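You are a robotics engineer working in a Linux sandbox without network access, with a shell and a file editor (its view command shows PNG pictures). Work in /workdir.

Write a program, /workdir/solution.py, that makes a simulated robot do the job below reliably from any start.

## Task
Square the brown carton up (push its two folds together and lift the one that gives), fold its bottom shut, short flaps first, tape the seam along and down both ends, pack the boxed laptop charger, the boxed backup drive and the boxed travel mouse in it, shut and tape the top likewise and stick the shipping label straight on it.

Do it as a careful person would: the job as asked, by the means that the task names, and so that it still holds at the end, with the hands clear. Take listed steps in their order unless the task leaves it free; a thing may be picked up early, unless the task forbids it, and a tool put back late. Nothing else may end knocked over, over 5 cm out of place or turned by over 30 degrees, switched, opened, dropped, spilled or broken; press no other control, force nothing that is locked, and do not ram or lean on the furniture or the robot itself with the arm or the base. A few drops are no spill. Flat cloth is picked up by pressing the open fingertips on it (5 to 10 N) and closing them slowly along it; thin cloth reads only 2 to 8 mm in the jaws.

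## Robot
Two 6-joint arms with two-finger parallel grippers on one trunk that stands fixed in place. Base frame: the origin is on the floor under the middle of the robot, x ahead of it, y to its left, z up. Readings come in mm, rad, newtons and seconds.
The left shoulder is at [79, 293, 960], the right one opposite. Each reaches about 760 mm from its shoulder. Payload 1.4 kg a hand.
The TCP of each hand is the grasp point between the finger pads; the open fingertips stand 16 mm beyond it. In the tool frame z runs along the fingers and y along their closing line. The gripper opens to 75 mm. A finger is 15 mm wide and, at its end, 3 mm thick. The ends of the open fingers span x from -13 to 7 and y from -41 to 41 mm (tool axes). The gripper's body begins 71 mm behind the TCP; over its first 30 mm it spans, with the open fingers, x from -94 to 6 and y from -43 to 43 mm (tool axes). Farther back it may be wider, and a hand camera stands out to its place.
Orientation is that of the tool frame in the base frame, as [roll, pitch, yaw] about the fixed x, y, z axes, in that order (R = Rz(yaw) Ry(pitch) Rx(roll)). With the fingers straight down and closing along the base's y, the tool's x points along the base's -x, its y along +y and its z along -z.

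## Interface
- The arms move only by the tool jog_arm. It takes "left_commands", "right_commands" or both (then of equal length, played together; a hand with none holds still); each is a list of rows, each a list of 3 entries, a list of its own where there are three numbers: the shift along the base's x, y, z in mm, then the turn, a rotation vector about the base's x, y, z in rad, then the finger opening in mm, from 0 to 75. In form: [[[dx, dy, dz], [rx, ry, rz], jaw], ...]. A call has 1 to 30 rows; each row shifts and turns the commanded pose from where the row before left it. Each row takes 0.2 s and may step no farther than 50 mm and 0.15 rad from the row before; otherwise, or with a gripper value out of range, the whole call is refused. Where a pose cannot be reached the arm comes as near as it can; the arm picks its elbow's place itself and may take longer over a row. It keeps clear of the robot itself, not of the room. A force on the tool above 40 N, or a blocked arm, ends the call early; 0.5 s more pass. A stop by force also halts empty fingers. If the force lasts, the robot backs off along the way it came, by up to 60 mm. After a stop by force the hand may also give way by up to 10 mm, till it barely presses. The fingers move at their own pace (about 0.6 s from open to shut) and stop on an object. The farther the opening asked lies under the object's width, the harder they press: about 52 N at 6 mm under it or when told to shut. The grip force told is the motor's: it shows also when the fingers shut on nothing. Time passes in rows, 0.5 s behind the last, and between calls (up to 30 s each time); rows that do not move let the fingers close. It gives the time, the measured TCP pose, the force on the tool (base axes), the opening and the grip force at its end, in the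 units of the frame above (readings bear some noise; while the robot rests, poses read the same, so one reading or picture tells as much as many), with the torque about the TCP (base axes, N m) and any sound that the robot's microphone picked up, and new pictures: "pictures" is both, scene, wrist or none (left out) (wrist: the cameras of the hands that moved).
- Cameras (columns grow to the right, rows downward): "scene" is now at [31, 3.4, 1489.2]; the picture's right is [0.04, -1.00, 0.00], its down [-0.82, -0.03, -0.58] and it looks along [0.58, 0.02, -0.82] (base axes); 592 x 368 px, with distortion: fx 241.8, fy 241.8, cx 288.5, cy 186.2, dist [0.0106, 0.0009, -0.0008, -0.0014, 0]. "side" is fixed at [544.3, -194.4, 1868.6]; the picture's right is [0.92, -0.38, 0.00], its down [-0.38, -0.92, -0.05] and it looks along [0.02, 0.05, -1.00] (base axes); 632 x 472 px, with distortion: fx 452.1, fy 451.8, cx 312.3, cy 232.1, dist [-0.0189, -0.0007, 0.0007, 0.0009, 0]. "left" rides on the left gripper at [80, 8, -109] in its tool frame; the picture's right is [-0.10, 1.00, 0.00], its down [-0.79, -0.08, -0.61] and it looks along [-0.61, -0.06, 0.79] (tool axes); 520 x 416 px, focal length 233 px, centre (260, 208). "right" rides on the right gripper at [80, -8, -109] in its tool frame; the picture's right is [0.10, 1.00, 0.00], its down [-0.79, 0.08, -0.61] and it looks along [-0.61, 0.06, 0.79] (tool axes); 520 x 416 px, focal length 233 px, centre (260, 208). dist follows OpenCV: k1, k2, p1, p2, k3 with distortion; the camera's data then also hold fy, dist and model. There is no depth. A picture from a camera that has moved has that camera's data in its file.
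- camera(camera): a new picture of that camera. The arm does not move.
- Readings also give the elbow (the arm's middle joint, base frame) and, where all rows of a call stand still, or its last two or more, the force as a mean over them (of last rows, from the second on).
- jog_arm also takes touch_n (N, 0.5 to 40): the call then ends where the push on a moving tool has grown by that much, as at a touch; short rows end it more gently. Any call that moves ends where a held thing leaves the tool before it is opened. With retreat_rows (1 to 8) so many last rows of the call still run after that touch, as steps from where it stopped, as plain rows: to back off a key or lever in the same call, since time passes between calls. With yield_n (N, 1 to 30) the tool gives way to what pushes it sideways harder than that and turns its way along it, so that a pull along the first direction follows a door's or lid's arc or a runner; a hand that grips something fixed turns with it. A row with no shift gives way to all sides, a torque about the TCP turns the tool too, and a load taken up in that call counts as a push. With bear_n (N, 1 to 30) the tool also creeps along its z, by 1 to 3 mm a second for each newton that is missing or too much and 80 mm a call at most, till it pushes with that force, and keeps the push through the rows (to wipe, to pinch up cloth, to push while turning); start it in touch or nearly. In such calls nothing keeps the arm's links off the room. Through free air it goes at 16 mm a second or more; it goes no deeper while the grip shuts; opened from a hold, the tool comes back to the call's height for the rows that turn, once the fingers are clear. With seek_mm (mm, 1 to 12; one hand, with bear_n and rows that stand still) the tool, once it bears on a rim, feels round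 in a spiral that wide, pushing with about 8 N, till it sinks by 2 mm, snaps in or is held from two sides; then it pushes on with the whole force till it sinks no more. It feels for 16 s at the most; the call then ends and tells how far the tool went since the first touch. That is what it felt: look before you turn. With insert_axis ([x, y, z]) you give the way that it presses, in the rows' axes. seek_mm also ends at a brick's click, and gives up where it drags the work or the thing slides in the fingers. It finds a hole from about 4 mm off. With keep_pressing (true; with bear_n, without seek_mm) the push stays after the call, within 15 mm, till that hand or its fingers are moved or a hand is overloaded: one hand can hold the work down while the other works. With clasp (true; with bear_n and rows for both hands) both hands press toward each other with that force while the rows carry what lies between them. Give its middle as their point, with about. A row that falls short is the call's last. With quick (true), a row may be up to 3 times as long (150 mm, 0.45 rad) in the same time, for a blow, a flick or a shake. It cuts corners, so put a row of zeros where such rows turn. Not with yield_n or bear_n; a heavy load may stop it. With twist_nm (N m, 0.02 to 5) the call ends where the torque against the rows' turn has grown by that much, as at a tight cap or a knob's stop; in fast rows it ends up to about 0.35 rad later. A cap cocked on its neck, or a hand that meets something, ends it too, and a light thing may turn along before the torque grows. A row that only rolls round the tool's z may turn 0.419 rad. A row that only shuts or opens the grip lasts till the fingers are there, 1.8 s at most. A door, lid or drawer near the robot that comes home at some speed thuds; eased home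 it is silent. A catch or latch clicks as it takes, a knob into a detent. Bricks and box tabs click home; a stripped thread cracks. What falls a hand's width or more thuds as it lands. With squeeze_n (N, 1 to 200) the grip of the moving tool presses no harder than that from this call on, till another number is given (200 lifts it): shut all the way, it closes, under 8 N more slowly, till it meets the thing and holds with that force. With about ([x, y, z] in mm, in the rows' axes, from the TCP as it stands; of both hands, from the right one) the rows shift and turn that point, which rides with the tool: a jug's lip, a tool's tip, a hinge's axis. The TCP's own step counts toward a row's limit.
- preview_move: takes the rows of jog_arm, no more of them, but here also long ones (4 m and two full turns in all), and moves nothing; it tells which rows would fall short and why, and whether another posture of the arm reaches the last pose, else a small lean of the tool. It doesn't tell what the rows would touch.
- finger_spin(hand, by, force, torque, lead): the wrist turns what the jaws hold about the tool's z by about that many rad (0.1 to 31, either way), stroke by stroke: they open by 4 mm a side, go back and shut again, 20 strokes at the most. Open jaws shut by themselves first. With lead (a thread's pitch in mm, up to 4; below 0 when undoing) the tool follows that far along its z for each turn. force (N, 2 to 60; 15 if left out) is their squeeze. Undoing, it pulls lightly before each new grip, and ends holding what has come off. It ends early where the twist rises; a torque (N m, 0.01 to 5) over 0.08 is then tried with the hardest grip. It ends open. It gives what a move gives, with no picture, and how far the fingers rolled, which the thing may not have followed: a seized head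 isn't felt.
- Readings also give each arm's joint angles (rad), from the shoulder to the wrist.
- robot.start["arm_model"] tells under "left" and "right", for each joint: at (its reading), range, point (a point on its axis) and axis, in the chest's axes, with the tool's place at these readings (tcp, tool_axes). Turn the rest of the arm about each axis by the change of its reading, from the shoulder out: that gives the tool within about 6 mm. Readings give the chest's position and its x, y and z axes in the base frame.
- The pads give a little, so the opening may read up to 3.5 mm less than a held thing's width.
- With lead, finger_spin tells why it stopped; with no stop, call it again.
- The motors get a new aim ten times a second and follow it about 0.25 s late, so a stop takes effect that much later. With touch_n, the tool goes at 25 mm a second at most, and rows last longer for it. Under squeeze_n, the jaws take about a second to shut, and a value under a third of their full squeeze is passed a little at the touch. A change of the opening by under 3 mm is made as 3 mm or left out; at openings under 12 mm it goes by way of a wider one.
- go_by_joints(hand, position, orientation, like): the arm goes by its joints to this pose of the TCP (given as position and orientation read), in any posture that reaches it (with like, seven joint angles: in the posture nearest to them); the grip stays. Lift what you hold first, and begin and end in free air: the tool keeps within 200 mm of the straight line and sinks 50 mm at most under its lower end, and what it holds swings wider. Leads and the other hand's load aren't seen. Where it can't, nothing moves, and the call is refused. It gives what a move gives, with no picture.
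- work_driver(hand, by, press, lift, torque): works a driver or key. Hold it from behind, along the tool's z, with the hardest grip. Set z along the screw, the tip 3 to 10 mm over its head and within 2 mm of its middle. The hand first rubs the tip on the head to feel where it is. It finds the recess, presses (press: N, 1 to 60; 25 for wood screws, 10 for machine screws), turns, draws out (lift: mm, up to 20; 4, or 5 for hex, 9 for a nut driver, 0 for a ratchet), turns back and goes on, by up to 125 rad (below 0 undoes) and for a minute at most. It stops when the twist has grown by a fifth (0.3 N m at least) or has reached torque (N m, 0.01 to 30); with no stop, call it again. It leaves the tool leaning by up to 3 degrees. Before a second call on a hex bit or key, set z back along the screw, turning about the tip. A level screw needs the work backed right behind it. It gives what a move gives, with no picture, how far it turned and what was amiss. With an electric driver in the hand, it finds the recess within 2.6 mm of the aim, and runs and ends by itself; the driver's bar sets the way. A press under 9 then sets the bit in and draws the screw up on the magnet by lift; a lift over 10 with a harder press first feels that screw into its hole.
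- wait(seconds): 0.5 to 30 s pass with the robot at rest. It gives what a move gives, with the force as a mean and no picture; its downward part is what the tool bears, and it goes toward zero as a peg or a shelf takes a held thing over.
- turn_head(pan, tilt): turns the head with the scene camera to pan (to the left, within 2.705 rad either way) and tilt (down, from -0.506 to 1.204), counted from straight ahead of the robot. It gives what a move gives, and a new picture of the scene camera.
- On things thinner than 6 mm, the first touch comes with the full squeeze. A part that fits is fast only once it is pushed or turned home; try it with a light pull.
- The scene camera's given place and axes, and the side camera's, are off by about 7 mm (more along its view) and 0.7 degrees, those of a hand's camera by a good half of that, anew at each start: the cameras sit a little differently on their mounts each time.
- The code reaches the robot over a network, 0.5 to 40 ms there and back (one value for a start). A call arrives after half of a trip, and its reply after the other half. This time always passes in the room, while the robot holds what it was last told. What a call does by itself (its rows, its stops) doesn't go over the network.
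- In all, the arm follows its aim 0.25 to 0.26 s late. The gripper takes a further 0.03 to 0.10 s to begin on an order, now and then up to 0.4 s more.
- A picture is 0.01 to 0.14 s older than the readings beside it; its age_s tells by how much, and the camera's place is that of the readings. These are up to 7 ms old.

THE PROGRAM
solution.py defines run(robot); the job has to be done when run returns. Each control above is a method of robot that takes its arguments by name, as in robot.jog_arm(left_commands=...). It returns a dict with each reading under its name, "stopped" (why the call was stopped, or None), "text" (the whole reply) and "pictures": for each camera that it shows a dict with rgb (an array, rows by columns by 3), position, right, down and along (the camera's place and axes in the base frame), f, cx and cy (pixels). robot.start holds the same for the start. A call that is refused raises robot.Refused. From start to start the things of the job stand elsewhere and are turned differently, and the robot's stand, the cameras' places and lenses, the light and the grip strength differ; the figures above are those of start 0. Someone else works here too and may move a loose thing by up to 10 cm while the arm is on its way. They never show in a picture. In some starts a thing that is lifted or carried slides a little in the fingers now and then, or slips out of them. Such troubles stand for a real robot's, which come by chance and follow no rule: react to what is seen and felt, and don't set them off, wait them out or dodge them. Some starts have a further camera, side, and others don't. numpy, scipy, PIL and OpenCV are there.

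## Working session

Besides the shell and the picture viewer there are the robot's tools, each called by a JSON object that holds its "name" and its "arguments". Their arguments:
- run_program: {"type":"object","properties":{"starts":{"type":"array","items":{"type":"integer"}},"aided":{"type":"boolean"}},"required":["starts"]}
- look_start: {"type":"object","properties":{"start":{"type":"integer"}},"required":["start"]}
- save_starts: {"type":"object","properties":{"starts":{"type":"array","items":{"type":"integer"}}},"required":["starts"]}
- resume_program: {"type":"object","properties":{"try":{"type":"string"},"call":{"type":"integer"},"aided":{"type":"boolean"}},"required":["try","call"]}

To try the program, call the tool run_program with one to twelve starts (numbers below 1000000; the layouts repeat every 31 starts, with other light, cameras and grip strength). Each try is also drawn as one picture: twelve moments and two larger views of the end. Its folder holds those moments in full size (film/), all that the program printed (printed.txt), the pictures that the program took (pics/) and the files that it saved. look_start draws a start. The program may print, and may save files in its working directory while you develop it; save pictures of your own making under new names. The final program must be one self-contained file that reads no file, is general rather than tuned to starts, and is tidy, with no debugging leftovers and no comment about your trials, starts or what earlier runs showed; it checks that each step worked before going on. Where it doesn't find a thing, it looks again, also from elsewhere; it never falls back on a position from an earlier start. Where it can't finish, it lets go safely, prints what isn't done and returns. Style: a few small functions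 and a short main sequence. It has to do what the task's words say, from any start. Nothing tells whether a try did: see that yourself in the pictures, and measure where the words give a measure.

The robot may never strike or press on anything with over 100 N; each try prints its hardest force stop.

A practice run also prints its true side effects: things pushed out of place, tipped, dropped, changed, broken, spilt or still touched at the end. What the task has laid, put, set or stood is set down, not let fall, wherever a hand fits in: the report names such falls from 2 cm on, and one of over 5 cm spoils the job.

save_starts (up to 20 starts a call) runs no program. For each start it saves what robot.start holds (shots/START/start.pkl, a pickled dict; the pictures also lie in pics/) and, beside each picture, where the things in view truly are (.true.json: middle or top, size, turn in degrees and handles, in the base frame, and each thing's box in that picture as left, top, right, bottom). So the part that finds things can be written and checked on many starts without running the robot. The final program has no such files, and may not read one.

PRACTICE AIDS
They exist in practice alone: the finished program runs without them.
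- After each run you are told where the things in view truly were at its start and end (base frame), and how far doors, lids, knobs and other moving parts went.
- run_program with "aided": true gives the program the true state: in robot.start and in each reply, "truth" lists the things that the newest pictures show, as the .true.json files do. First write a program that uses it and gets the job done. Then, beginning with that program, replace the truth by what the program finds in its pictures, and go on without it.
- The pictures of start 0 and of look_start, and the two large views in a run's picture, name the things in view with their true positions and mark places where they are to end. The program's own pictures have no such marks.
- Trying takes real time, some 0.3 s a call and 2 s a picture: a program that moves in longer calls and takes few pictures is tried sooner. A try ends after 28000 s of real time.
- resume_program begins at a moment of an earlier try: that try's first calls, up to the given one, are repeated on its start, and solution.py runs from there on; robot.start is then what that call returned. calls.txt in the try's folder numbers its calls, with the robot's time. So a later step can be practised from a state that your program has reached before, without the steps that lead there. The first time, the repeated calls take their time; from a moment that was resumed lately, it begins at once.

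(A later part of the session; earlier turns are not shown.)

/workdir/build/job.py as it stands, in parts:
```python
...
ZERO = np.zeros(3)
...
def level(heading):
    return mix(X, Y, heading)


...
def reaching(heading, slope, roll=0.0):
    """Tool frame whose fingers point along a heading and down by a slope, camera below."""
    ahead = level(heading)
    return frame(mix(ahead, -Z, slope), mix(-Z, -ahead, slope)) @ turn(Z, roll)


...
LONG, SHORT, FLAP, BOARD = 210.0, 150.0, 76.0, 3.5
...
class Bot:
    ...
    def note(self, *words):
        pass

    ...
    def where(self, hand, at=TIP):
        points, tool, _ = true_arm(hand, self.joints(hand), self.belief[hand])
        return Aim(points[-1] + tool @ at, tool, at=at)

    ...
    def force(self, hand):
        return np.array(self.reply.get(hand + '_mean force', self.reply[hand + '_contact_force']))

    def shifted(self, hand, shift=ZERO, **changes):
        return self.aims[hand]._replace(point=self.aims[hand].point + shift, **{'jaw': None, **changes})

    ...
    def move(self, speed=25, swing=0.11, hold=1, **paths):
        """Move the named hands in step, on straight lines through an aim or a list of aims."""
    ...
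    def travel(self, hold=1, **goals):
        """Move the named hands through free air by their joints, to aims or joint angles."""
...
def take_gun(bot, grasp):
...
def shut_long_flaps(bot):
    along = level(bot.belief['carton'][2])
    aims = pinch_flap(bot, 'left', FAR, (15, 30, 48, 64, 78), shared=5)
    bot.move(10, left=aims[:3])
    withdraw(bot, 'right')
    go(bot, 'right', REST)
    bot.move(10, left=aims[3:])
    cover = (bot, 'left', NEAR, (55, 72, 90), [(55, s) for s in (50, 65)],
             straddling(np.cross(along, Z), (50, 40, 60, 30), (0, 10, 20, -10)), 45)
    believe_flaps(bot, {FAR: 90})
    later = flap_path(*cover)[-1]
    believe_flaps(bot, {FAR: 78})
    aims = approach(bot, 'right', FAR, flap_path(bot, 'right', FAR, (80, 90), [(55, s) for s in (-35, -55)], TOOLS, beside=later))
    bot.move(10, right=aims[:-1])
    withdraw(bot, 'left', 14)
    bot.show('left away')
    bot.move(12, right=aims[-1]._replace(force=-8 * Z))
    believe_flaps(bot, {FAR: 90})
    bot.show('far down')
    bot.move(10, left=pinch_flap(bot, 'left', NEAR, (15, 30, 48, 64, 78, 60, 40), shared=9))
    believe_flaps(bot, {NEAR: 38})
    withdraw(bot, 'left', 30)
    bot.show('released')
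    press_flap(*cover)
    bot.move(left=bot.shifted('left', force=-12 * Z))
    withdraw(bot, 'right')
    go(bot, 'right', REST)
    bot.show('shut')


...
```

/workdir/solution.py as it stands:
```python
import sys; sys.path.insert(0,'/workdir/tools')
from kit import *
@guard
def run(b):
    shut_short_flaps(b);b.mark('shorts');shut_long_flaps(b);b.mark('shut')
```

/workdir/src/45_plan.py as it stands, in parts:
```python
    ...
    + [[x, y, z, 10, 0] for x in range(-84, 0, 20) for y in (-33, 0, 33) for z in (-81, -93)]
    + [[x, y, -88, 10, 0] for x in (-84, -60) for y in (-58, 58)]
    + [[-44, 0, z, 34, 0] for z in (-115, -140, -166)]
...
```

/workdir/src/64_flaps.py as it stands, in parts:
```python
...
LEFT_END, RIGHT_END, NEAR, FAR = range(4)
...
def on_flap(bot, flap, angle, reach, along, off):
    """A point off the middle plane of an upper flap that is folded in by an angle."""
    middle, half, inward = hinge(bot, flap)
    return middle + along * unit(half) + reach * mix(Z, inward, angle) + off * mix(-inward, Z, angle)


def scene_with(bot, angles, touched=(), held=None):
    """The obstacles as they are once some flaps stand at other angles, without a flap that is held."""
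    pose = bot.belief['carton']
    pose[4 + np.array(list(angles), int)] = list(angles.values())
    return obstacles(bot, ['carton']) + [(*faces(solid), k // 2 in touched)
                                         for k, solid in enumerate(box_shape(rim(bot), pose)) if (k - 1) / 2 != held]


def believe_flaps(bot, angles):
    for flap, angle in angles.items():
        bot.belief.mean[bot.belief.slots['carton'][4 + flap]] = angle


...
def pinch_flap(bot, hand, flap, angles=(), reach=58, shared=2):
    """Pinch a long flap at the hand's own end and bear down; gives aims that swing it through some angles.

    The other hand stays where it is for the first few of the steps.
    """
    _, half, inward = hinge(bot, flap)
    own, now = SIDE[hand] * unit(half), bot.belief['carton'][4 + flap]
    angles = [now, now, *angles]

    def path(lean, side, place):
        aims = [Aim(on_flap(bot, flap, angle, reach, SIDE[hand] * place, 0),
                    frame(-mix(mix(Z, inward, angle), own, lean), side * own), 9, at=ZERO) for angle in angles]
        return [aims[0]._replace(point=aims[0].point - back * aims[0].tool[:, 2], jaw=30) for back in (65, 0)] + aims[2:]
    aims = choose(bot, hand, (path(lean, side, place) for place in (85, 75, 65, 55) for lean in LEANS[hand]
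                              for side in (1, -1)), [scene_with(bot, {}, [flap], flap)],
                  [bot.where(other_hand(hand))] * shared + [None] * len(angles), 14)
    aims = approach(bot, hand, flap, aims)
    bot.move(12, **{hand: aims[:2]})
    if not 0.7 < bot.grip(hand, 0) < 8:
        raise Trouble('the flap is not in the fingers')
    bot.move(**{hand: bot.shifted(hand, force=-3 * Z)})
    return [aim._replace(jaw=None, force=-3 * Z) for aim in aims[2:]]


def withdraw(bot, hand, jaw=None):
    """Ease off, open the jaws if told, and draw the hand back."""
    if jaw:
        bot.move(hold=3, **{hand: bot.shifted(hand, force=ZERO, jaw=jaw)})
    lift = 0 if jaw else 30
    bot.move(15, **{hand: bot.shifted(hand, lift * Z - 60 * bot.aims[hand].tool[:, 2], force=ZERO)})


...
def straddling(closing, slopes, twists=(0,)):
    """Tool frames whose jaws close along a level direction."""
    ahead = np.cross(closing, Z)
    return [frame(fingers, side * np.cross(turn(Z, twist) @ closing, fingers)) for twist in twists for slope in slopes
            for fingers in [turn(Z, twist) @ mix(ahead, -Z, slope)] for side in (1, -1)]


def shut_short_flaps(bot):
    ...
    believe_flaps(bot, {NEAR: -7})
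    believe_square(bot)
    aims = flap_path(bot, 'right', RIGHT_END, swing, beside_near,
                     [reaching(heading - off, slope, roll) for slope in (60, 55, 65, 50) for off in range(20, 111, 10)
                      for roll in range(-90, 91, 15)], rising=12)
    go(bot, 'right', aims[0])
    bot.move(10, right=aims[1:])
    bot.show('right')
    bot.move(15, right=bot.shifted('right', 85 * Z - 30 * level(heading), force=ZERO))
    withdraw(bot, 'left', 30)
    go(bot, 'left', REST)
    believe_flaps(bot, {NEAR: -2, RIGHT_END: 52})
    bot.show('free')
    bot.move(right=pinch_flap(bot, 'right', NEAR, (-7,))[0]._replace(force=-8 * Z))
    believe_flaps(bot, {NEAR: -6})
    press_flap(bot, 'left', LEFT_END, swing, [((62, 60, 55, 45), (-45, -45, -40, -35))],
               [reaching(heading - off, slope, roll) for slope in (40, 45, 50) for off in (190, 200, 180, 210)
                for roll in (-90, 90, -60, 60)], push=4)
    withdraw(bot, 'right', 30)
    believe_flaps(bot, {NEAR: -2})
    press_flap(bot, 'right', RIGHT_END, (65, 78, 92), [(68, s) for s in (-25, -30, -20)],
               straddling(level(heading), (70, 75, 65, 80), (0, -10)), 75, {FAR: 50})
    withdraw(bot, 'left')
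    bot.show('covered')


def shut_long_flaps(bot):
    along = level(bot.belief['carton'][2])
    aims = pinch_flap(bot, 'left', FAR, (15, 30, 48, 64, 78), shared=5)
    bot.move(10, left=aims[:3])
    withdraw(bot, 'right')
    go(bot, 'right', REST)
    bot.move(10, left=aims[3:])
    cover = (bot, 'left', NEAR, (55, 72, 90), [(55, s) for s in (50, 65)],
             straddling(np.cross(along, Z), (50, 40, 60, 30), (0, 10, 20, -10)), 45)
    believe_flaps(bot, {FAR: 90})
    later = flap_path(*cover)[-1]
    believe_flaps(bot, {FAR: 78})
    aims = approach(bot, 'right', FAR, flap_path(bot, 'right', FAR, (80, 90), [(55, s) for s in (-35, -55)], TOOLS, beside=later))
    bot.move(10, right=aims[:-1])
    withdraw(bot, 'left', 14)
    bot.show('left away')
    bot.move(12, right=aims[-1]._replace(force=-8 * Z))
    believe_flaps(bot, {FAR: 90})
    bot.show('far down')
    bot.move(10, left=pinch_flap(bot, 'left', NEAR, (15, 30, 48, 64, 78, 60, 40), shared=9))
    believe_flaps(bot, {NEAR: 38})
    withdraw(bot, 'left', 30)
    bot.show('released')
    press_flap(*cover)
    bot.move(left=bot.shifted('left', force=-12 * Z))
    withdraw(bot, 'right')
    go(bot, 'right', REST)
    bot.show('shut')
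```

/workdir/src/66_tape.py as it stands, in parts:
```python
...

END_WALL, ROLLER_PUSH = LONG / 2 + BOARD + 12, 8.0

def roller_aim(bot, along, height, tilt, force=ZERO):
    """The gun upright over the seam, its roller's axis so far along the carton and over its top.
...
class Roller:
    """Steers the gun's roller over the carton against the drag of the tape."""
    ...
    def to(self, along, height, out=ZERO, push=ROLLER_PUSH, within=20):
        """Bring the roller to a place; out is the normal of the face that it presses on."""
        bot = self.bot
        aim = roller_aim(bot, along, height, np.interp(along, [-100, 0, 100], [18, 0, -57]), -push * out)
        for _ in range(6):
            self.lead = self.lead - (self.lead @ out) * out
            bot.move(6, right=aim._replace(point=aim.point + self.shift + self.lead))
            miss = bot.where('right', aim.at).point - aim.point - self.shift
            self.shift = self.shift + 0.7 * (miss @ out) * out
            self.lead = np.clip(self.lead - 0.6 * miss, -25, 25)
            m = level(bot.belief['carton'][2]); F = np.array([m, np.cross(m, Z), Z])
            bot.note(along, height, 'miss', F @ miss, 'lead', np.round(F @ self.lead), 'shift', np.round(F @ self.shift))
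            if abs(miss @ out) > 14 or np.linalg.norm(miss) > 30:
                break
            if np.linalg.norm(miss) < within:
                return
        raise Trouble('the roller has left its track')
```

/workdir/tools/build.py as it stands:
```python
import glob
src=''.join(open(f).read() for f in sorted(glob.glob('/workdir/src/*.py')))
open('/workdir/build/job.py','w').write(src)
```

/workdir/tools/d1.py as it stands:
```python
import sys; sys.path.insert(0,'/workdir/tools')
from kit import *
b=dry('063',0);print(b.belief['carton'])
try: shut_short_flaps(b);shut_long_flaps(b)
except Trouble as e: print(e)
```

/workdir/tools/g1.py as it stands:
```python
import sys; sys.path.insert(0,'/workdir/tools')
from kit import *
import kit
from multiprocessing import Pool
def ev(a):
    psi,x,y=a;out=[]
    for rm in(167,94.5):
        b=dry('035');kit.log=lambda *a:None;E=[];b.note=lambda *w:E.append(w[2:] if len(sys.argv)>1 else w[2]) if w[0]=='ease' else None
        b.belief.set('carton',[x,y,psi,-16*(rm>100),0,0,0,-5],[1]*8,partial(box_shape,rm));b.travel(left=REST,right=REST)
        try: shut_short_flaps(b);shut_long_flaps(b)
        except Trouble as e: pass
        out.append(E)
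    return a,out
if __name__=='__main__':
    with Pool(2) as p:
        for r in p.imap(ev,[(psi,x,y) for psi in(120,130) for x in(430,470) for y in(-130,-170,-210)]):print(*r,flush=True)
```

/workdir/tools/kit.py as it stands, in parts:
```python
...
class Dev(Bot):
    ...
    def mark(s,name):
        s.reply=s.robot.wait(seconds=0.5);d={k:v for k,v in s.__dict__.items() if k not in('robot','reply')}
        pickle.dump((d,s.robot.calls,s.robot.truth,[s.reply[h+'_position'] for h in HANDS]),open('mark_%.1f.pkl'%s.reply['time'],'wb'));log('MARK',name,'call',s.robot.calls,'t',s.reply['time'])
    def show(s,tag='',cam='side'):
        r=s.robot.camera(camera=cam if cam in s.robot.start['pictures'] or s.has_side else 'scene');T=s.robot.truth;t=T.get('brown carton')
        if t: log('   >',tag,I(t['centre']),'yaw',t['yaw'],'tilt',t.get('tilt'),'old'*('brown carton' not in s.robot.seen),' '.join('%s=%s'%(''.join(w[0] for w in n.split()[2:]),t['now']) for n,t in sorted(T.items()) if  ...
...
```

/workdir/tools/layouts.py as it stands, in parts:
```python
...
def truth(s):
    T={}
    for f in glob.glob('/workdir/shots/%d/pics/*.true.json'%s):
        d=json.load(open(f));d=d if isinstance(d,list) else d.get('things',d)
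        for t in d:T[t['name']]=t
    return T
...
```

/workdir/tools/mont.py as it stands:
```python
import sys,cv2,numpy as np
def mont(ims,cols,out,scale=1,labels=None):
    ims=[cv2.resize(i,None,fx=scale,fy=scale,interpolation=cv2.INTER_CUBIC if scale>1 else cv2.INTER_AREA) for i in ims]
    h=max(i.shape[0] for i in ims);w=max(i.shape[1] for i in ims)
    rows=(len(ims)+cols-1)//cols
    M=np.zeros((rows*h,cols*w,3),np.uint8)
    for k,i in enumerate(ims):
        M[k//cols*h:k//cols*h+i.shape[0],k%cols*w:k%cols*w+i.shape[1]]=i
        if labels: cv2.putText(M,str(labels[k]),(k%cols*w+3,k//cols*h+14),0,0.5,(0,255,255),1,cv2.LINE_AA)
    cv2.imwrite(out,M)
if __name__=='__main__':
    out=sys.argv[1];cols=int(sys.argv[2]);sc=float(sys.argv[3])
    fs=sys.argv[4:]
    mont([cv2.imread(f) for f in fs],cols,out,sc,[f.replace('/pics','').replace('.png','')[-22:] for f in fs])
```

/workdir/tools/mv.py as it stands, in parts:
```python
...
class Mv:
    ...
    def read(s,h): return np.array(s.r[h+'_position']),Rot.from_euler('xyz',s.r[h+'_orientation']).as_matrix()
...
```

View /workdir/v/g.png

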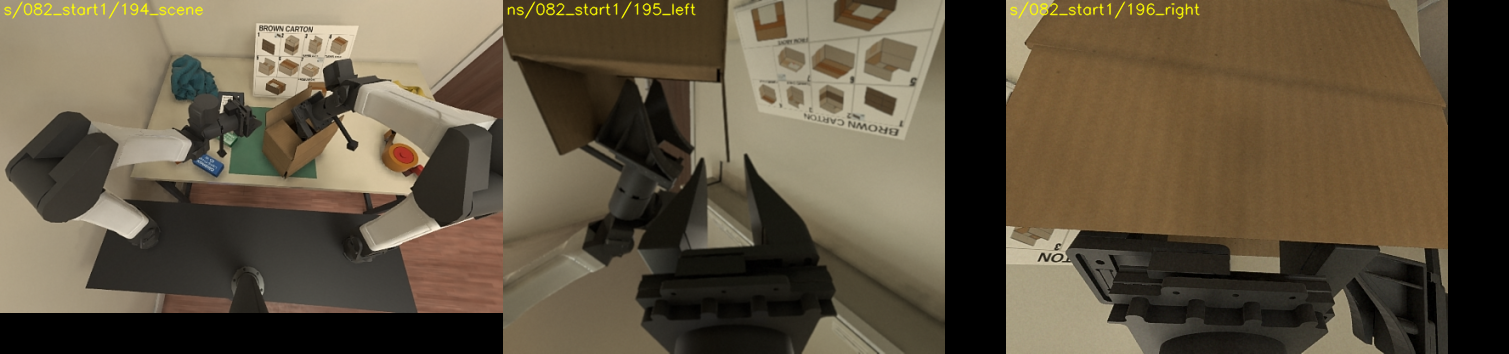

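```bash
cd /workdir && python3 - <<'EOF'
s=open('src/45_plan.py').read()
s=s.replace("    + [[x, y, -88, 10, 0]","    + [[x, y, -72, 2, 0] for x in (-93, 5) for y in range(-42, 43, 21)]\n    + [[x, y, -88, 10, 0]")
open('src/45_plan.py','w').write(s)
s=open('src/64_flaps.py').read()
s=s.replace("[(68, s) for s in (-25, -30, -20)],\n               straddling(level(heading), (70, 75, 65, 80), (0, -10)), 75, {FAR: 50})","[(68, s) for s in (-25, -30, -20, -15, -10)],\n               straddling(level(heading), (70, 75, 65, 80, 85)), 75, {FAR: 40})")
s=s.replace("(15, 30, 48, 64, 78), shared=5)","(14, 27, 40, 60, 78), shared=5)")
s=s.replace("bot.move(15, right=bot.shifted('right', 85 * Z - 30 * level(heading), force=ZERO))","bot.move(15, right=aims[0]._replace(point=aims[-1].point + 70 * Z - 50 * level(heading)))")
open('src/64_flaps.py','w').write(s)
EOF
python3 tools/build.py;python3 tools/d1.py; grep 'ease\|!!' /tmp/log.txt | cut -c1-100;  OMP_NUM_THREADS=1 python3 tools/g1.py
```

```text
[ 448.2 -175.9  130.6  -16.8   -0.     0.7   -0.5   -3.9]
   # ease left 14 (-49, 50, 1)
   # ease right 6 (71, 65, 30)
   # ease right 14 (-45, 65, 5)
go:787 32 r [ 383 -263 1114] e [18  2  5] [ 0 -4  0] F [0 0 0] g2 !!0
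   # ease left 20 (-49, 40, -90)
   # ease right 12 (41, 70, 0)
   # ease left 3 (-51, 20, -4)
   # ease left 15 (-39, 40, 0)
   # ease right 18 (80, 70, -30)
   # ease left 3 (-48, 30, 2)
   # ease left 15 (-49, 40, 0)
(120, 430, -130) [[14, 9, 13, 20, 12, 3, 15, 20, 3, 20], [14, 13, 14, 20, 12, -2]]
(120, 430, -170) [[14, 8, 14, 20, 12, 3, 15, 20, 3, 20], [14, 11, 14, 20, 12, 3, 15, 20, 3, 20]]
(120, 430, -210) [[14, 7, 14, 20, 12, 3, 15, 20, 3, 20], [14, 11, 14, 20, 12, 3, 15, 20, 3, 20]]
(120, 470, -130) [[14, 7, 14, 20, 12, 3, 15, 20, 3, 20], [14, 11, 14, 20, 12, 1, 15, 20, 3, 20]]
(120, 470, -170) [[14, 7, 14, 20, 12, 3, 15, 20, 3, 20], [14, 9, 14, 20, 12, 3, 15, 20, 3, 20]]
(120, 470, -210) [[14, 6, 14, 20, 12, 3, 15, 20, 3, 20], [14, 9, 14, 20, 12, 3, 15, 20, 3, 20]]
(130, 430, -130) [[14, 7, 14, 20, 12, 3, 15, 20, 3, 20], [14, 9, 14, 20, 12, 0, 15, 20, 3, 20]]
(130, 430, -170) [[14, 6, 14, 20, 12, 3, 15, 20, 3, 14], [14, 9, 14, 20, 12, 3, 15, 20, 3, 18]]
(130, 430, -210) [[13, 6, 14, 20, 12, 3, 15, 20, 3, -16], [14, 7, 14, 20, 12, 3, 15, 20, 3, -4]]
(130, 470, -130) [[14, 6, 14, 20, 12, 3, 15, 17, 3, 20], [14, 7, 14, 20, 12, 3, 15, 20, 3, 18]]
(130, 470, -170) [[14, 5, 14, 20, 12, 3, 15, 18, 3, 14], [14, 7, 14, 20, 12, 3, 15, 20, 3, 12]]
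(130, 470, -210) [[13, 5, 14, 20, 12, 3, 15, 17, 3, 16], [14, 6, 14, 20, 12, 3, 15, 20, 3, 0]]
```

```bash
cd /workdir && python3 - <<'EOF'
s=open('src/64_flaps.py').read()
s=s.replace("[scene_with(bot, {}, [flap], flap)]","[scene_with(bot, {}, [flap, LEFT_END, RIGHT_END], flap)]")
s=s.replace("    believe_flaps(bot, {FAR: 90})\n    bot.show('far down')","    believe_flaps(bot, {FAR: 90, LEFT_END: 90, RIGHT_END: 90})\n    bot.show('far down')")
open('src/64_flaps.py','w').write(s)
s=open('src/66_tape.py').read()
s+='''

def hold_beside_seam(bot):
    """Move the left hand off the seam, to press on the far flap out of the gun's way."""
    heading = bot.belief['carton'][2]
    withdraw(bot, 'left')
    spot = Aim(on_flap(bot, FAR, 90, 18, 35, 2), reaching(heading - 220, 40, -45), 0)
    bot.move(left=[spot._replace(point=spot.point + 70 * Z), spot._replace(point=spot.point + 10 * Z)])
    bot.move(5, left=spot)
    bot.move(left=spot._replace(force=-16 * Z))


def tape_seam(bot, park):
    """While the left hand holds the long flaps, tape up the right end, along the seam and down the left end."""
    along, roller = level(bot.belief['carton'][2]), Roller(bot)
    take_gun(bot, WORK_GRASP)
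    bot.move(right=bot.shifted('right', 75 * Z))
    bot.travel(right=roller_aim(bot, -190, 40, 5))
    bot.move(15, right=[roller_aim(bot, -END_WALL - off, -58, 18) for off in (35, 8)])
    roller.to(-END_WALL - 6, -58)
    roller.to(-END_WALL, -58, -along, 4)
    for height in range(-58, -9, 12):
        roller.to(-END_WALL, height, -along)
    roller.to(-END_WALL, -4, -along, 4)
    roller.to(-END_WALL - 1, 8)
    roller.to(-END_WALL + 5, 18, within=5)
    roller.to(-101, 18, within=4)
    roller.to(-101, 13, Z, 4)
    bot.show('wall')
    for place in range(-101, 100, 10):
        if place == -11:
            hold_beside_seam(bot)
            bot.show('beside')
        roller.to(place, 13, Z)
    roller.to(99, 13, Z, 3)
    roller.to(104, 17)
    roller.to(END_WALL - 2, 14, within=4)
    roller.to(END_WALL + 5, -4, within=4)
    bot.show('corner')
    bot.mark('corner')
'''
open('src/66_tape.py','w').write(s)
EOF
tools/sol <<'EOF'
tape_seam(b,None)
EOF
```

```text
(no output)
```

{"name": "resume_program", "arguments": {"try": "082_start1", "call": 206, "aided": true}}

```text
start 1: the program ran to its end; ended at 427 s after 14 calls; force stops 0; side effects: carton back bottom is still touched; carton front bottom is still touched; ct gun is still touched; picture: runs/083_start1/film.png
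truly, at the start (base frame, mm): brown carton middle [450.0, -115.0, 742.0], turned -90.0 degrees; boxed laptop charger middle [350.0, 186.0, 757.0], turned 62.0 degrees; brown carton inside top [410.0, -115.0, 818.0], turned -90.0 degrees; boxed backup drive middle [489.0, 132.0, 752.0], turned -122.0 degrees; boxed travel mouse middle [402.0, 323.0, 758.0], turned 32.0 degrees; shipping label middle [614.0, 120.0, 815.0], turned -90.0 degrees; brown carton left bottom flap middle [370.0, -85.0, 748.0], turned to 0.0 degrees (shut 90.0, open 0.0); brown carton front bottom flap middle [366.0, -115.0, 742.0], turned to 0.0 degrees (shut 90.0, open 0.0); brown carton left wall middle [450.0, -85.0, 748.0], turned to 2.0 degrees (shut 90.0, open 0.0); brown carton back bottom flap middle [366.0, -265.0, 751.0], turned to 0.0 degrees (shut 90.0, open 0.0); brown carton back wall middle [450.0, -265.0, 751.0], turned to 178.0 degrees (shut 90.0, open 0.0); brown carton left top flap middle [530.0, -85.0, 748.0], turned to 0.0 degrees (shut 90.0, open 0.0); brown carton front top flap middle [534.0, -115.0, 742.0], turned to 0.0 degrees (shut 90.0, open 0.0); brown carton back top flap middle [534.0, -265.0, 751.0], turned to 0.0 degrees (shut 90.0, open 0.0); label feeder middle [640.0, 120.0, 777.0], turned -90.0 degrees
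truly, at the end (base frame, mm): brown carton middle [347.0, -173.0, 861.0], turned -50.0 degrees; boxed laptop charger middle [350.0, 186.0, 757.0], turned 62.0 degrees; brown carton inside top [406.0, -123.0, 901.0], turned -50.0 degrees; boxed backup drive middle [489.0, 132.0, 752.0], turned -122.0 degrees; boxed travel mouse middle [402.0, 323.0, 758.0], turned 32.0 degrees; shipping label middle [614.0, 120.0, 815.0], turned -90.0 degrees; brown carton left bottom flap middle [362.0, -73.0, 903.0], turned to 90.0 degrees (shut 90.0, open 0.0); brown carton back bottom flap middle [438.0, -102.0, 907.0], turned to 89.6 degrees (shut 90.0, open 0.0); brown carton front bottom flap middle [376.0, -148.0, 907.0], turned to 90.3 degrees (shut 90.0, open 0.0); red tape gun middle [544.0, -311.0, 968.0], turned 130.0 degrees; brown carton right bottom flap middle [453.0, -176.0, 903.0], turned to 90.0 degrees (shut 90.0, open 0.0); brown carton back wall middle [467.0, -77.0, 861.0], turned to 92.0 degrees (shut 90.0, open 0.0); brown carton left wall middle [338.0, -44.0, 861.0], turned to 88.0 degrees (shut 90.0, open 0.0); brown carton right wall middle [477.0, -206.0, 861.0], turned to 88.0 degrees (shut 90.0, open 0.0); brown carton left top flap middle [338.0, -44.0, 782.0], turned to -0.0 degrees (shut 90.0, open 0.0); brown carton back top flap middle [467.0, -77.0, 778.0], turned to 1.1 degrees (shut 90.0, open 0.0)
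truly, parts that move: brown carton left bottom flap turns from 90 (shut) to 0 (open) degrees: 0 at the start, 0 to 90.1 on the way, 90 at the end; brown carton front bottom flap turns from 90 (shut) to 0 (open) degrees: 0 at the start, -7.3 to 90.3 on the way, 90.3 at the end; brown carton left wall turns from 90 (shut) to 0 (open) degrees: 2 at the start, 2 to 88.1 on the way, 88 at the end; brown carton back bottom flap turns from 90 (shut) to 0 (open) degrees: 0 at the start, -8.2 to 90.3 on the way, 89.6 at the end; brown carton back wall turns from 90 (shut) to 0 (open) degrees: 178 at the start, 91.9 to 178 on the way, 92 at the end; brown carton left top flap turns from 90 (shut) to 0 (open) degrees: 0 at the start, 0 to 0 on the way, -0 at the end; brown carton front top flap turns from 90 (shut) to 0 (open) degrees: 0 at the start, -3.1 to 1.5 on the way, -0.3 at the end; brown carton back top flap turns from 90 (shut) to 0 (open) degrees: 0 at the start, -1.2 to 1.3 on the way, 1.1 at the end
```

```bash
cd /workdir && tools/lg 190 130 | grep -v '^go:\|ease\|heard' | awk 'NR<14||NR%3==0||/>|FAIL|TROUB|hold_|MARK/'
```

```text
 # gun fit 0.6458333333333334
take_gun:893 409 r [342 -669 771] e [-1 1 2] [-1 0 1] F [0 0 1] g60 
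take_gun:894 411 r [343 -669 769] e [0 1 0] [0 0 0] F [0 -2 2] g22 
take_gun:898 412 r [341 -670 808] e [-3 0 -6] [0 1 0] F [0 0 -5] g22 
tape_seam:1257 414 r [341 -672 885] e [-3 -2 -4] [0 0 0] F [1 -1 -6] g22 
tape_seam:1258 422 r [551 -317 943] e [-6 0 -6] [0 1 0] F [1 -1 -5] g22 
tape_seam:1259 424 r [514 -268 847] e [-5 1 -4] [0 0 0] F [2 -1 -4] g22 
 # -126.5 -58 miss [1.3 -3. -3.4] lead [-1. 2. 2.] shift [0. 0. 0.]
 # -120.5 -58 miss [1.9 0.9 0.5] lead [-1. 1. 2.] shift [1. -0. 0.]
 # -120.5 -58 miss [50.8 -7.5 13.2] lead [-30. 6. -6.] shift [37. -0. 0.]
FAILED Trouble('the roller has left its track') [('run', 5), ('tape_seam', 1263), ('to', 1240)]
 > [347 -173 861] yaw -50 tilt 90 bbf=89.6 fbf=90.3 lbf=90 lw=88 rbf=90 
```

```bash
cd /workdir && grep -h -m12 'miss\|  >\|withd\| l \[' runs/053_start1/log.txt | cut -c1-130 | sed -E 's/ +/ /g'; cat runs/053_start1/solution.py | tail -n +5 | head -12; ls runs/083_start1/film | tail -4; python3 tools/mont.py v/g.png 2 0.9 $(ls runs/083_start1/film/*.png | sed -n '10p;12p')
```

```text
 # -126.5 -58 miss [-2.1 -2.6 -2.7] lead [1. 2. 2.] shift [0. 0. 0.]
 # -120.5 -58 miss [-5. -0.5 -2.8] lead [3. 2. 3.] shift [-4. 0. 0.]
 # -120.5 -58 miss [ 0.7 -0.3 1.1] lead [-0. 2. 3.] shift [-3. 0. 0.]
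 # -120.5 -46 miss [ 1.4 -0.7 -3.4] lead [-1. 2. 5.] shift [-2. 0. 0.]
 # -120.5 -34 miss [ 1.4 0.2 -0.6] lead [-1. 2. 5.] shift [-1. 0. 0.]
 # -120.5 -22 miss [ 0.7 -0.4 -1.3] lead [-0. 3. 6.] shift [-1. 0. 0.]
 # -120.5 -10 miss [ 1.9 0.9 -0.3] lead [-1. 2. 6.] shift [1. 0. 0.]
 # -120.5 -4 miss [-2.5 1.6 2.9] lead [1. 1. 4.] shift [-1. 0. 0.]
 # -121.5 8 miss [2.4 3.7 5.4] lead [ 0. -1. 1.] shift [-1. 0. 0.]
 # -115.5 18 miss [ 1.4 -0.1 -1.3] lead [-1. -1. 2.] shift [-1. 0. 0.]
 # -101 18 miss [ 0.6 -1.8 0.4] lead [-1. -0. 1.] shift [-1. 0. 0.]
 # -101 13 miss [ 3.9 -2.5 -0.5] lead [-3. 1. 0.] shift [-1. 0. -0.]
    m=level(b.belief['carton'][2]);r=Roller(b);W=END_WALL
    b.move(15,right=[roller_aim(b,-W-35,-58,18),roller_aim(b,-W-8,-58,18)])
    r.to(-W-6,-58);r.to(-W,-58,-m,4);r.to(-W,-58,-m)
    for h in(-46,-34,-22,-10):r.to(-W,h,-m)
    r.to(-W,-4,-m,4);r.to(-W-1,8);r.to(-W+5,18,within=5);r.to(-101,18,within=4)
    r.to(-101,13,Z,4)
    for s in(-101,-88,-74,-60,-45,-30,-15):r.to(s,13,Z)
    b.show();b.mark('half')
    withdraw(b,'left');b.show()
    pt=on_flap(b,FAR,90,18,20,2)
    a=Aim(pt,reaching(-75,40,-70),0)
    b.move(15,left=[a._replace(point=pt+40*Z),a,a._replace(force=-12*Z)]);b.show()
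08_371s.png
09_391s.png
10_412s.png
11_427s.png
```

View /workdir/v/g.png

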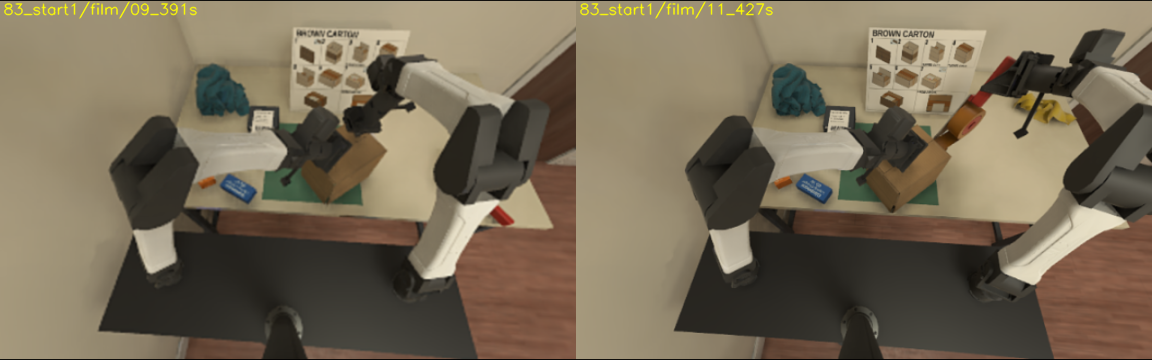

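```bash
cd /workdir && python3 - <<'EOF'
s=open('src/66_tape.py').read()
s=s.replace("    roller.to(-END_WALL - 6, -58)\n","    bot.move(left=bot.shifted('left', force=-WALL_HOLD * Z))\n    roller.to(-END_WALL - 6, -58)\n")
s=s.replace("    roller.to(-END_WALL + 5, 18, within=5)\n","    bot.move(left=bot.shifted('left', force=-12 * Z))\n    roller.to(-END_WALL + 5, 18, within=5)\n")
s=s.replace("spot._replace(force=-16 * Z)","spot._replace(force=-10 * Z)")
s=s.replace("END_WALL, ROLLER_PUSH = LONG / 2 + BOARD + 12, 8.0","END_WALL, ROLLER_PUSH, WALL_HOLD = LONG / 2 + BOARD + 12, 8.0, 22.0")
open('src/66_tape.py','w').write(s)
EOF
python3 tools/build.py
```

```text
(no output)
```

{"name": "resume_program", "arguments": {"try": "082_start1", "call": 206, "aided": true}}

```text
start 1: the program ran to its end; ended at 429 s after 15 calls; force stops 0; side effects: carton back bottom is still touched; carton front bottom is still touched; ct gun is still touched; picture: runs/084_start1/film.png
truly, at the start (base frame, mm): brown carton middle [450.0, -115.0, 742.0], turned -90.0 degrees; boxed laptop charger middle [350.0, 186.0, 757.0], turned 62.0 degrees; brown carton inside top [410.0, -115.0, 818.0], turned -90.0 degrees; boxed backup drive middle [489.0, 132.0, 752.0], turned -122.0 degrees; boxed travel mouse middle [402.0, 323.0, 758.0], turned 32.0 degrees; shipping label middle [614.0, 120.0, 815.0], turned -90.0 degrees; brown carton left bottom flap middle [370.0, -85.0, 748.0], turned to 0.0 degrees (shut 90.0, open 0.0); brown carton front bottom flap middle [366.0, -115.0, 742.0], turned to 0.0 degrees (shut 90.0, open 0.0); brown carton left wall middle [450.0, -85.0, 748.0], turned to 2.0 degrees (shut 90.0, open 0.0); brown carton back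 bottom flap middle [366.0, -265.0, 751.0], turned to 0.0 degrees (shut 90.0, open 0.0); brown carton back wall middle [450.0, -265.0, 751.0], turned to 178.0 degrees (shut 90.0, open 0.0); brown carton left top flap middle [530.0, -85.0, 748.0], turned to 0.0 degrees (shut 90.0, open 0.0); brown carton front top flap middle [534.0, -115.0, 742.0], turned to 0.0 degrees (shut 90.0, open 0.0); brown carton back top flap middle [534.0, -265.0, 751.0], turned to 0.0 degrees (shut 90.0, open 0.0); label feeder middle [640.0, 120.0, 777.0], turned -90.0 degrees
truly, at the end (base frame, mm): brown carton middle [372.0, -203.0, 861.0], turned -50.0 degrees; boxed laptop charger middle [350.0, 186.0, 757.0], turned 62.0 degrees; brown carton inside top [431.0, -154.0, 901.0], turned -50.0 degrees; boxed backup drive middle [489.0, 132.0, 752.0], turned -122.0 degrees; boxed travel mouse middle [402.0, 323.0, 758.0], turned 32.0 degrees; shipping label middle [614.0, 120.0, 815.0], turned -90.0 degrees; brown carton left bottom flap middle [388.0, -104.0, 903.0], turned to 90.0 degrees (shut 90.0, open 0.0); brown carton left wall middle [365.0, -74.0, 861.0], turned to 88.1 degrees (shut 90.0, open 0.0); brown carton front bottom flap middle [402.0, -179.0, 907.0], turned to 90.3 degrees (shut 90.0, open 0.0); brown carton back bottom flap middle [464.0, -133.0, 908.0], turned to 89.3 degrees (shut 90.0, open 0.0); red tape gun middle [562.0, -329.0, 970.0], turned 127.0 degrees; brown carton back wall middle [493.0, -108.0, 861.0], turned to 91.9 degrees (shut 90.0, open 0.0); brown carton right bottom flap middle [478.0, -208.0, 903.0], turned to 90.0 degrees (shut 90.0, open 0.0); brown carton left top flap middle [365.0, -74.0, 781.0], turned to -0.0 degrees (shut 90.0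, open 0.0); brown carton back top flap middle [493.0, -109.0, 778.0], turned to 0.8 degrees (shut 90.0, open 0.0); brown carton front top flap middle [373.0, -203.0, 778.0], turned to 0.4 degrees (shut 90.0, open 0.0)
truly, parts that move: brown carton left bottom flap turns from 90 (shut) to 0 (open) degrees: 0 at the start, 0 to 90 on the way, 90 at the end; brown carton front bottom flap turns from 90 (shut) to 0 (open) degrees: 0 at the start, 0 to 90.3 on the way, 90.3 at the end; brown carton left wall turns from 90 (shut) to 0 (open) degrees: 2 at the start, 2 to 88.1 on the way, 88.1 at the end; brown carton back bottom flap turns from 90 (shut) to 0 (open) degrees: 0 at the start, 0 to 89.7 on the way, 89.3 at the end; brown carton back wall turns from 90 (shut) to 0 (open) degrees: 178 at the start, 91.9 to 178 on the way, 91.9 at the end; brown carton left top flap turns from 90 (shut) to 0 (open) degrees: 0 at the start, 0 to 0 on the way, -0 at the end; brown carton front top flap turns from 90 (shut) to 0 (open) degrees: 0 at the start, -0.3 to 0.4 on the way, 0.4 at the end; brown carton back top flap turns from 90 (shut) to 0 (open) degrees: 0 at the start, 0 to 1.2 on the way, 0.8 at the end
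```

```bash
cd /workdir && tools/lg 190 130 | grep -v '^go:\|ease\|heard' | tail -n +8| awk 'NR<6||NR%3==0||/>|FAIL|TROUB|hold_|MARK/'
```

```text
tape_seam:1260 426 l [385 -126 909] e [4 3 0] [1 -2 0] F [0 -1 20] g44 
 # -126.5 -58 miss [2.4 -2. -2.3] lead [-1. 1. 1.] shift [0. 0. 0.]
 # -120.5 -58 miss [1.1 1.3 -1.7] lead [-1. 0. 2.] shift [1. -0. 0.]
 # -120.5 -58 miss [14. -1.9 4.6] lead [-8. 2. -0.] shift [11. -0. 0.]
FAILED Trouble('the roller has left its track') [('run', 5), ('tape_seam', 1264), ('to', 1240)]
 > [372 -203 861] yaw -50 tilt 90 bbf=89.3 fbf=90.3 lbf=90 lw=88.1 rbf=90 
```

```bash
cd /workdir && python3 - <<'EOF'
s=open('src/66_tape.py').read()
s=s.replace("bot.note(along, height, 'miss', F @ miss, 'lead', np.round(F @ self.lead), 'shift', np.round(F @ self.shift))","bot.note(along, height, 'miss', *[np.round(F @ v).astype(int) for v in (miss, self.lead, self.shift, bot.force('right'), bot.force('left'), bot.where('left').point - bot.aims['left'].point)])")
open('src/66_tape.py','w').write(s)
EOF
tools/sol <<'EOF'
along, roller = level(b.belief['carton'][2]), Roller(b);bot=b
take_gun(bot, WORK_GRASP)
bot.move(right=bot.shifted('right', 75 * Z))
bot.travel(right=roller_aim(bot, -190, 40, 5))
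bot.move(15, right=[roller_aim(bot, -END_WALL - off, -58, 18) for off in (35, 8)]);b.mark('at wall')
bot.move(left=bot.shifted('left', force=-WALL_HOLD * Z))
roller.to(-END_WALL - 6, -58)
for f in(2,4,5,6,7,8,8,8):
    roller.to(-END_WALL, -58, -along, f);b.show(f)
EOF
```

```text
(no output)
```

{"name": "resume_program", "arguments": {"try": "082_start1", "call": 206, "aided": true}}

```text
start 1: the program ran to its end; ended at 434 s after 25 calls; force stops 0; side effects: carton back bottom is still touched; carton front bottom is still touched; ct gun is still touched; picture: runs/085_start1/film.png
truly, at the start (base frame, mm): brown carton middle [450.0, -115.0, 742.0], turned -90.0 degrees; boxed laptop charger middle [350.0, 186.0, 757.0], turned 62.0 degrees; brown carton inside top [410.0, -115.0, 818.0], turned -90.0 degrees; boxed backup drive middle [489.0, 132.0, 752.0], turned -122.0 degrees; boxed travel mouse middle [402.0, 323.0, 758.0], turned 32.0 degrees; shipping label middle [614.0, 120.0, 815.0], turned -90.0 degrees; brown carton left bottom flap middle [370.0, -85.0, 748.0], turned to 0.0 degrees (shut 90.0, open 0.0); brown carton front bottom flap middle [366.0, -115.0, 742.0], turned to 0.0 degrees (shut 90.0, open 0.0); brown carton left wall middle [450.0, -85.0, 748.0], turned to 2.0 degrees (shut 90.0, open 0.0); brown carton back bottom flap middle [366.0, -265.0, 751.0], turned to 0.0 degrees (shut 90.0, open 0.0); brown carton back wall middle [450.0, -265.0, 751.0], turned to 178.0 degrees (shut 90.0, open 0.0); brown carton left top flap middle [530.0, -85.0, 748.0], turned to 0.0 degrees (shut 90.0, open 0.0); brown carton front top flap middle [534.0, -115.0, 742.0], turned to 0.0 degrees (shut 90.0, open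 0.0); brown carton back top flap middle [534.0, -265.0, 751.0], turned to 0.0 degrees (shut 90.0, open 0.0); label feeder middle [640.0, 120.0, 777.0], turned -90.0 degrees
truly, at the end (base frame, mm): brown carton middle [363.0, -192.0, 861.0], turned -50.0 degrees; boxed laptop charger middle [350.0, 186.0, 757.0], turned 62.0 degrees; brown carton inside top [422.0, -143.0, 901.0], turned -50.0 degrees; boxed backup drive middle [489.0, 132.0, 752.0], turned -122.0 degrees; boxed travel mouse middle [402.0, 323.0, 758.0], turned 32.0 degrees; shipping label middle [614.0, 120.0, 815.0], turned -90.0 degrees; brown carton left bottom flap middle [378.0, -93.0, 903.0], turned to 90.0 degrees (shut 90.0, open 0.0); brown carton back bottom flap middle [455.0, -122.0, 908.0], turned to 89.1 degrees (shut 90.0, open 0.0); brown carton front bottom flap middle [392.0, -168.0, 907.0], turned to 90.3 degrees (shut 90.0, open 0.0); brown carton left wall middle [355.0, -63.0, 861.0], turned to 88.1 degrees (shut 90.0, open 0.0); red tape gun middle [554.0, -320.0, 967.0], turned 127.0 degrees; brown carton back wall middle [484.0, -98.0, 861.0], turned to 91.9 degrees (shut 90.0, open 0.0); brown carton right bottom flap middle [468.0, -197.0, 903.0], turned to 90.0 degrees (shut 90.0, open 0.0); brown carton left top flap middle [355.0, -63.0, 781.0], turned to -0.0 degrees (shut 90.0, open 0.0); brown carton right wall middle [492.0, -227.0, 861.0], turned to 88.1 degrees (shut 90.0, open 0.0); brown carton back top flap middle [483.0, -98.0, 778.0], turned to 0.8 degrees (shut 90.0, open 0.0)
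truly, parts that move: brown carton left bottom flap turns from 90 (shut) to 0 (open) degrees: 0 at the start, 0 to 90 on the way, 90 at the end; brown carton front bottom flap turns from 90 (shut) to 0 (open) degrees: 0 at the start, 0 to 90.3 on the way, 90.3 at the end; brown carton left wall turns from 90 (shut) to 0 (open) degrees: 2 at the start, 2 to 88.1 on the way, 88.1 at the end; brown carton back bottom flap turns from 90 (shut) to 0 (open) degrees: 0 at the start, 0 to 89.7 on the way, 89.1 at the end; brown carton back wall turns from 90 (shut) to 0 (open) degrees: 178 at the start, 91.9 to 178 on the way, 91.9 at the end; brown carton left top flap turns from 90 (shut) to 0 (open) degrees: 0 at the start, 0 to 0 on the way, -0 at the end; brown carton front top flap turns from 90 (shut) to 0 (open) degrees: 0 at the start, -0.3 to 0.4 on the way, 0.4 at the end; brown carton back top flap turns from 90 (shut) to 0 (open) degrees: 0 at the start, 0 to 1.2 on the way, 0.8 at the end
```

```bash
cd /workdir && tools/lg 21 100
```

```text
take_gun:894 411 r [342 -670 770] e [-1 1 1] [-1 0 0] F [1 -1 1] g22 
take_gun:898 412 r [339 -670 808] e [-3 0 -6] [0 1 0] F [0 0 -6] g22 
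run:7 414 r [339 -671 884] e [-4 -1 -5] [0 0 0] F [0 0 -5] g22 
run:8 422 r [550 -317 943] e [-7 0 -6] [0 1 -1] F [0 0 -5] g22 
run:9 424 r [514 -268 848] e [-5 1 -3] [0 0 0] F [4 -2 -4] g22 
MARK at wall call 217 t 425.3
run:10 427 l [386 -126 910] e [5 3 1] [1 -2 0] F [0 0 21] g44 
 # -126.5 -58 miss [2 -2 -3] [-1 1 2] [0 0 0] [-3 1 -4] [-1 0 20] [0 28 1]
 # -120.5 -58 miss [1 0 -2] [0 1 3] [1 0 0] [-3 1 -5] [0 0 21] [1 28 0]
 > 2 [376 -211 861] yaw -52 tilt 90 bbf=89.2 fbf=90.3 lbf=90 lw=88.1 rbf=90 
 # -120.5 -58 miss [1 1 1] [0 0 3] [1 0 0] [-7 2 -3] [0 0 20] [1 28 0]
 > 4 [376 -211 861] yaw -52 tilt 90 bbf=89.1 fbf=90.3 lbf=90 lw=88.1 rbf=90 
 # -120.5 -58 miss [0 2 1] [0 -1 2] [1 0 0] [-4 0 -5] [0 0 20] [1 28 0]
 > 5 [376 -211 861] yaw -52 tilt 90 bbf=89.1 fbf=90.3 lbf=90 lw=88.1 rbf=90 
 # -120.5 -58 miss [1 1 2] [-1 -1 0] [2 0 0] [-8 1 -3] [-1 0 20] [1 28 0]
 > 6 [376 -211 861] yaw -52 tilt 90 bbf=89.1 fbf=90.3 lbf=90 lw=88.1 rbf=90 
 # -120.5 -58 miss [10 -3 -1] [-6 1 1] [9 0 0] [-9 1 -4] [0 0 20] [1 28 0]
 > 7 [375 -206 861] yaw -50 tilt 90 bbf=89.1 fbf=90.3 lbf=90 lw=88.1 rbf=90 
 # -120.5 -58 miss [21 -3 2] [-13 3 -1] [24 0 0] [-9 2 -4] [-1 -1 21] [1 28 0]
FAILED Trouble('the roller has left its track') [('run', 13), ('to', 1240)]
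 > [363 -192 861] yaw -50 tilt 90 bbf=89.1 fbf=90.3 lbf=90 lw=88.1 rbf=90 
```

```bash
cd /workdir && tools/sol <<'EOF'
psi=b.belief['carton'][2];along=level(psi);b.note=lambda*a:None
for hd,sl,ro,jaw in((180,65,0,0),(220,40,-45,0),(220,55,-90,0),(180,52,0,44),(180,40,90,0),(220,55,0,0)):
    b.move(15,left=b.shifted('left',60*Z,force=ZERO))
    s=Aim(on_flap(b,FAR,90,24,40,2),reaching(psi-hd,sl,ro),jaw)
    b.travel(left=s._replace(point=s.point+60*Z));b.move(10,left=s);b.move(left=s._replace(force=-14*Z));p0=b.where('left').point
    for f in(3,5,6,7,8,9,10,11,12,14):
        a=roller_aim(b,-END_WALL,-58,18,f*along);b.move(right=a);w=b.where('right',a.at).point@along
        if f==3:w0=w
        if w-w0>9:break
    log('RES',(hd,sl,ro,jaw),'slid at',f,'by %.0f'%(w-w0),'L moved %.1f'%((b.where('left').point-p0)@along),I(b.force('left')))
    b.move(right=roller_aim(b,-END_WALL-15,-58,18));b.show()
    T=b.robot.truth['brown carton'];c=np.array(T['centre'][:2])+77*level(T['yaw']+90)[:2]
    b.belief.mean[b.belief.slots['carton'][:3]]=*c,T['yaw']+180
    b.move(left=b.shifted('left',-15*along));b.move(left=b.shifted('left',15*along));b.show()
    T=b.robot.truth['brown carton'];c=np.array(T['centre'][:2])+77*level(T['yaw']+90)[:2]
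    b.belief.mean[b.belief.slots['carton'][:3]]=*c,T['yaw']+180
EOF
```

```text
(no output)
```

{"name": "resume_program", "arguments": {"try": "085_start1", "call": 217, "aided": true}}

```text
start 1: the program ran to its end; ended at 445 s after 16 calls; force stops 1, the hardest at 42 N; side effects: carton back bottom is still touched; ct gun is still touched; picture: runs/086_start1/film.png
truly, at the start (base frame, mm): brown carton middle [450.0, -115.0, 742.0], turned -90.0 degrees; boxed laptop charger middle [350.0, 186.0, 757.0], turned 62.0 degrees; brown carton inside top [410.0, -115.0, 818.0], turned -90.0 degrees; boxed backup drive middle [489.0, 132.0, 752.0], turned -122.0 degrees; boxed travel mouse middle [402.0, 323.0, 758.0], turned 32.0 degrees; shipping label middle [614.0, 120.0, 815.0], turned -90.0 degrees; brown carton left bottom flap middle [370.0, -85.0, 748.0], turned to 0.0 degrees (shut 90.0, open 0.0); brown carton front bottom flap middle [366.0, -115.0, 742.0], turned to 0.0 degrees (shut 90.0, open 0.0); brown carton left wall middle [450.0, -85.0, 748.0], turned to 2.0 degrees (shut 90.0, open 0.0); brown carton back bottom flap middle [366.0, -265.0, 751.0], turned to 0.0 degrees (shut 90.0, open 0.0); brown carton back wall middle [450.0, -265.0, 751.0], turned to 178.0 degrees (shut 90.0, open 0.0); brown carton left top flap middle [530.0, -85.0, 748.0], turned to 0.0 degrees (shut 90.0, open 0.0); brown carton front top flap middle [534.0, -115.0, 742.0], turned to 0.0 degrees (shut 90.0, open 0.0); brown carton back top flap middle [534.0, -265.0, 751.0], turned to 0.0 degrees (shut 90.0, open 0.0); label feeder middle [640.0, 120.0, 777.0], turned -90.0 degrees
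truly, at the end (base frame, mm): brown carton middle [375.0, -207.0, 861.0], turned -57.0 degrees; boxed laptop charger middle [350.0, 186.0, 757.0], turned 62.0 degrees; boxed backup drive middle [489.0, 132.0, 752.0], turned -122.0 degrees; boxed travel mouse middle [402.0, 323.0, 758.0], turned 32.0 degrees; shipping label middle [614.0, 120.0, 815.0], turned -90.0 degrees; brown carton left bottom flap middle [402.0, -111.0, 904.0], turned to 89.4 degrees (shut 90.0, open 0.0); brown carton back bottom flap middle [475.0, -149.0, 909.0], turned to 87.2 degrees (shut 90.0, open 0.0); brown carton left wall middle [383.0, -78.0, 861.0], turned to 87.4 degrees (shut 90.0, open 0.0); red tape gun middle [570.0, -346.0, 970.0], turned 128.0 degrees; brown carton back wall middle [507.0, -129.0, 861.0], turned to 92.6 degrees (shut 90.0, open 0.0); brown carton front bottom flap middle [400.0, -190.0, 931.0], turned to 52.2 degrees (shut 90.0, open 0.0); brown carton right bottom flap middle [480.0, -224.0, 903.0], turned to 89.6 degrees (shut 90.0, open 0.0); brown carton left top flap middle [383.0, -78.0, 781.0], turned to -0.0 degrees (shut 90.0, open 0.0); brown carton back top flap middle [505.0, -130.0, 778.0], turned to 4.3 degrees (shut 90.0, open 0.0); brown carton front top flap middle [375.0, -207.0, 778.0], turned to 0.6 degrees (shut 90.0, open 0.0); label feeder middle [640.0, 120.0, 777.0], turned -90.0 degrees
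truly, parts that move: brown carton left bottom flap turns from 90 (shut) to 0 (open) degrees: 0 at the start, 0 to 90 on the way, 89.4 at the end; brown carton front bottom flap turns from 90 (shut) to 0 (open) degrees: 0 at the start, 0 to 90.3 on the way, 52.2 at the end; brown carton left wall turns from 90 (shut) to 0 (open) degrees: 2 at the start, 2 to 88.4 on the way, 87.4 at the end; brown carton back bottom flap turns from 90 (shut) to 0 (open) degrees: 0 at the start, 0 to 90.3 on the way, 87.2 at the end; brown carton back wall turns from 90 (shut) to 0 (open) degrees: 178 at the start, 91.6 to 178 on the way, 92.6 at the end; brown carton left top flap turns from 90 (shut) to 0 (open) degrees: 0 at the start, 0 to 0 on the way, -0 at the end; brown carton front top flap turns from 90 (shut) to 0 (open) degrees: 0 at the start, -0.5 to 0.6 on the way, 0.6 at the end; brown carton back top flap turns from 90 (shut) to 0 (open) degrees: 0 at the start, 0 to 4.3 on the way, 4.3 at the end
```

```bash
cd /workdir && tools/lg 300 100 | grep 'RES\|>\|FAIL\|TROU' | uniq
```

```text
RES (180, 65, 0, 0) slid at 10 by 13 L moved -2.1 [-2 2 22]
 > [374 -207 861] yaw -57 tilt 90 bbf=90.3 btf=4.1 fbf=52.2 lbf=90 lw=87.4 rbf=90 
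 TROUBLE stopped in row 2 (left hand): the force on the tool passed its limit at 42 N (the readings
FAILED Trouble('stopped in row 2 (left hand): the force on the tool passed its limit at 42 N (the re
 > [375 -207 862] yaw -57 tilt 90 bbf=87.2 btf=4.2 fbf=52.2 lbf=89.4 lw=87.4 rbf=89.6 
```

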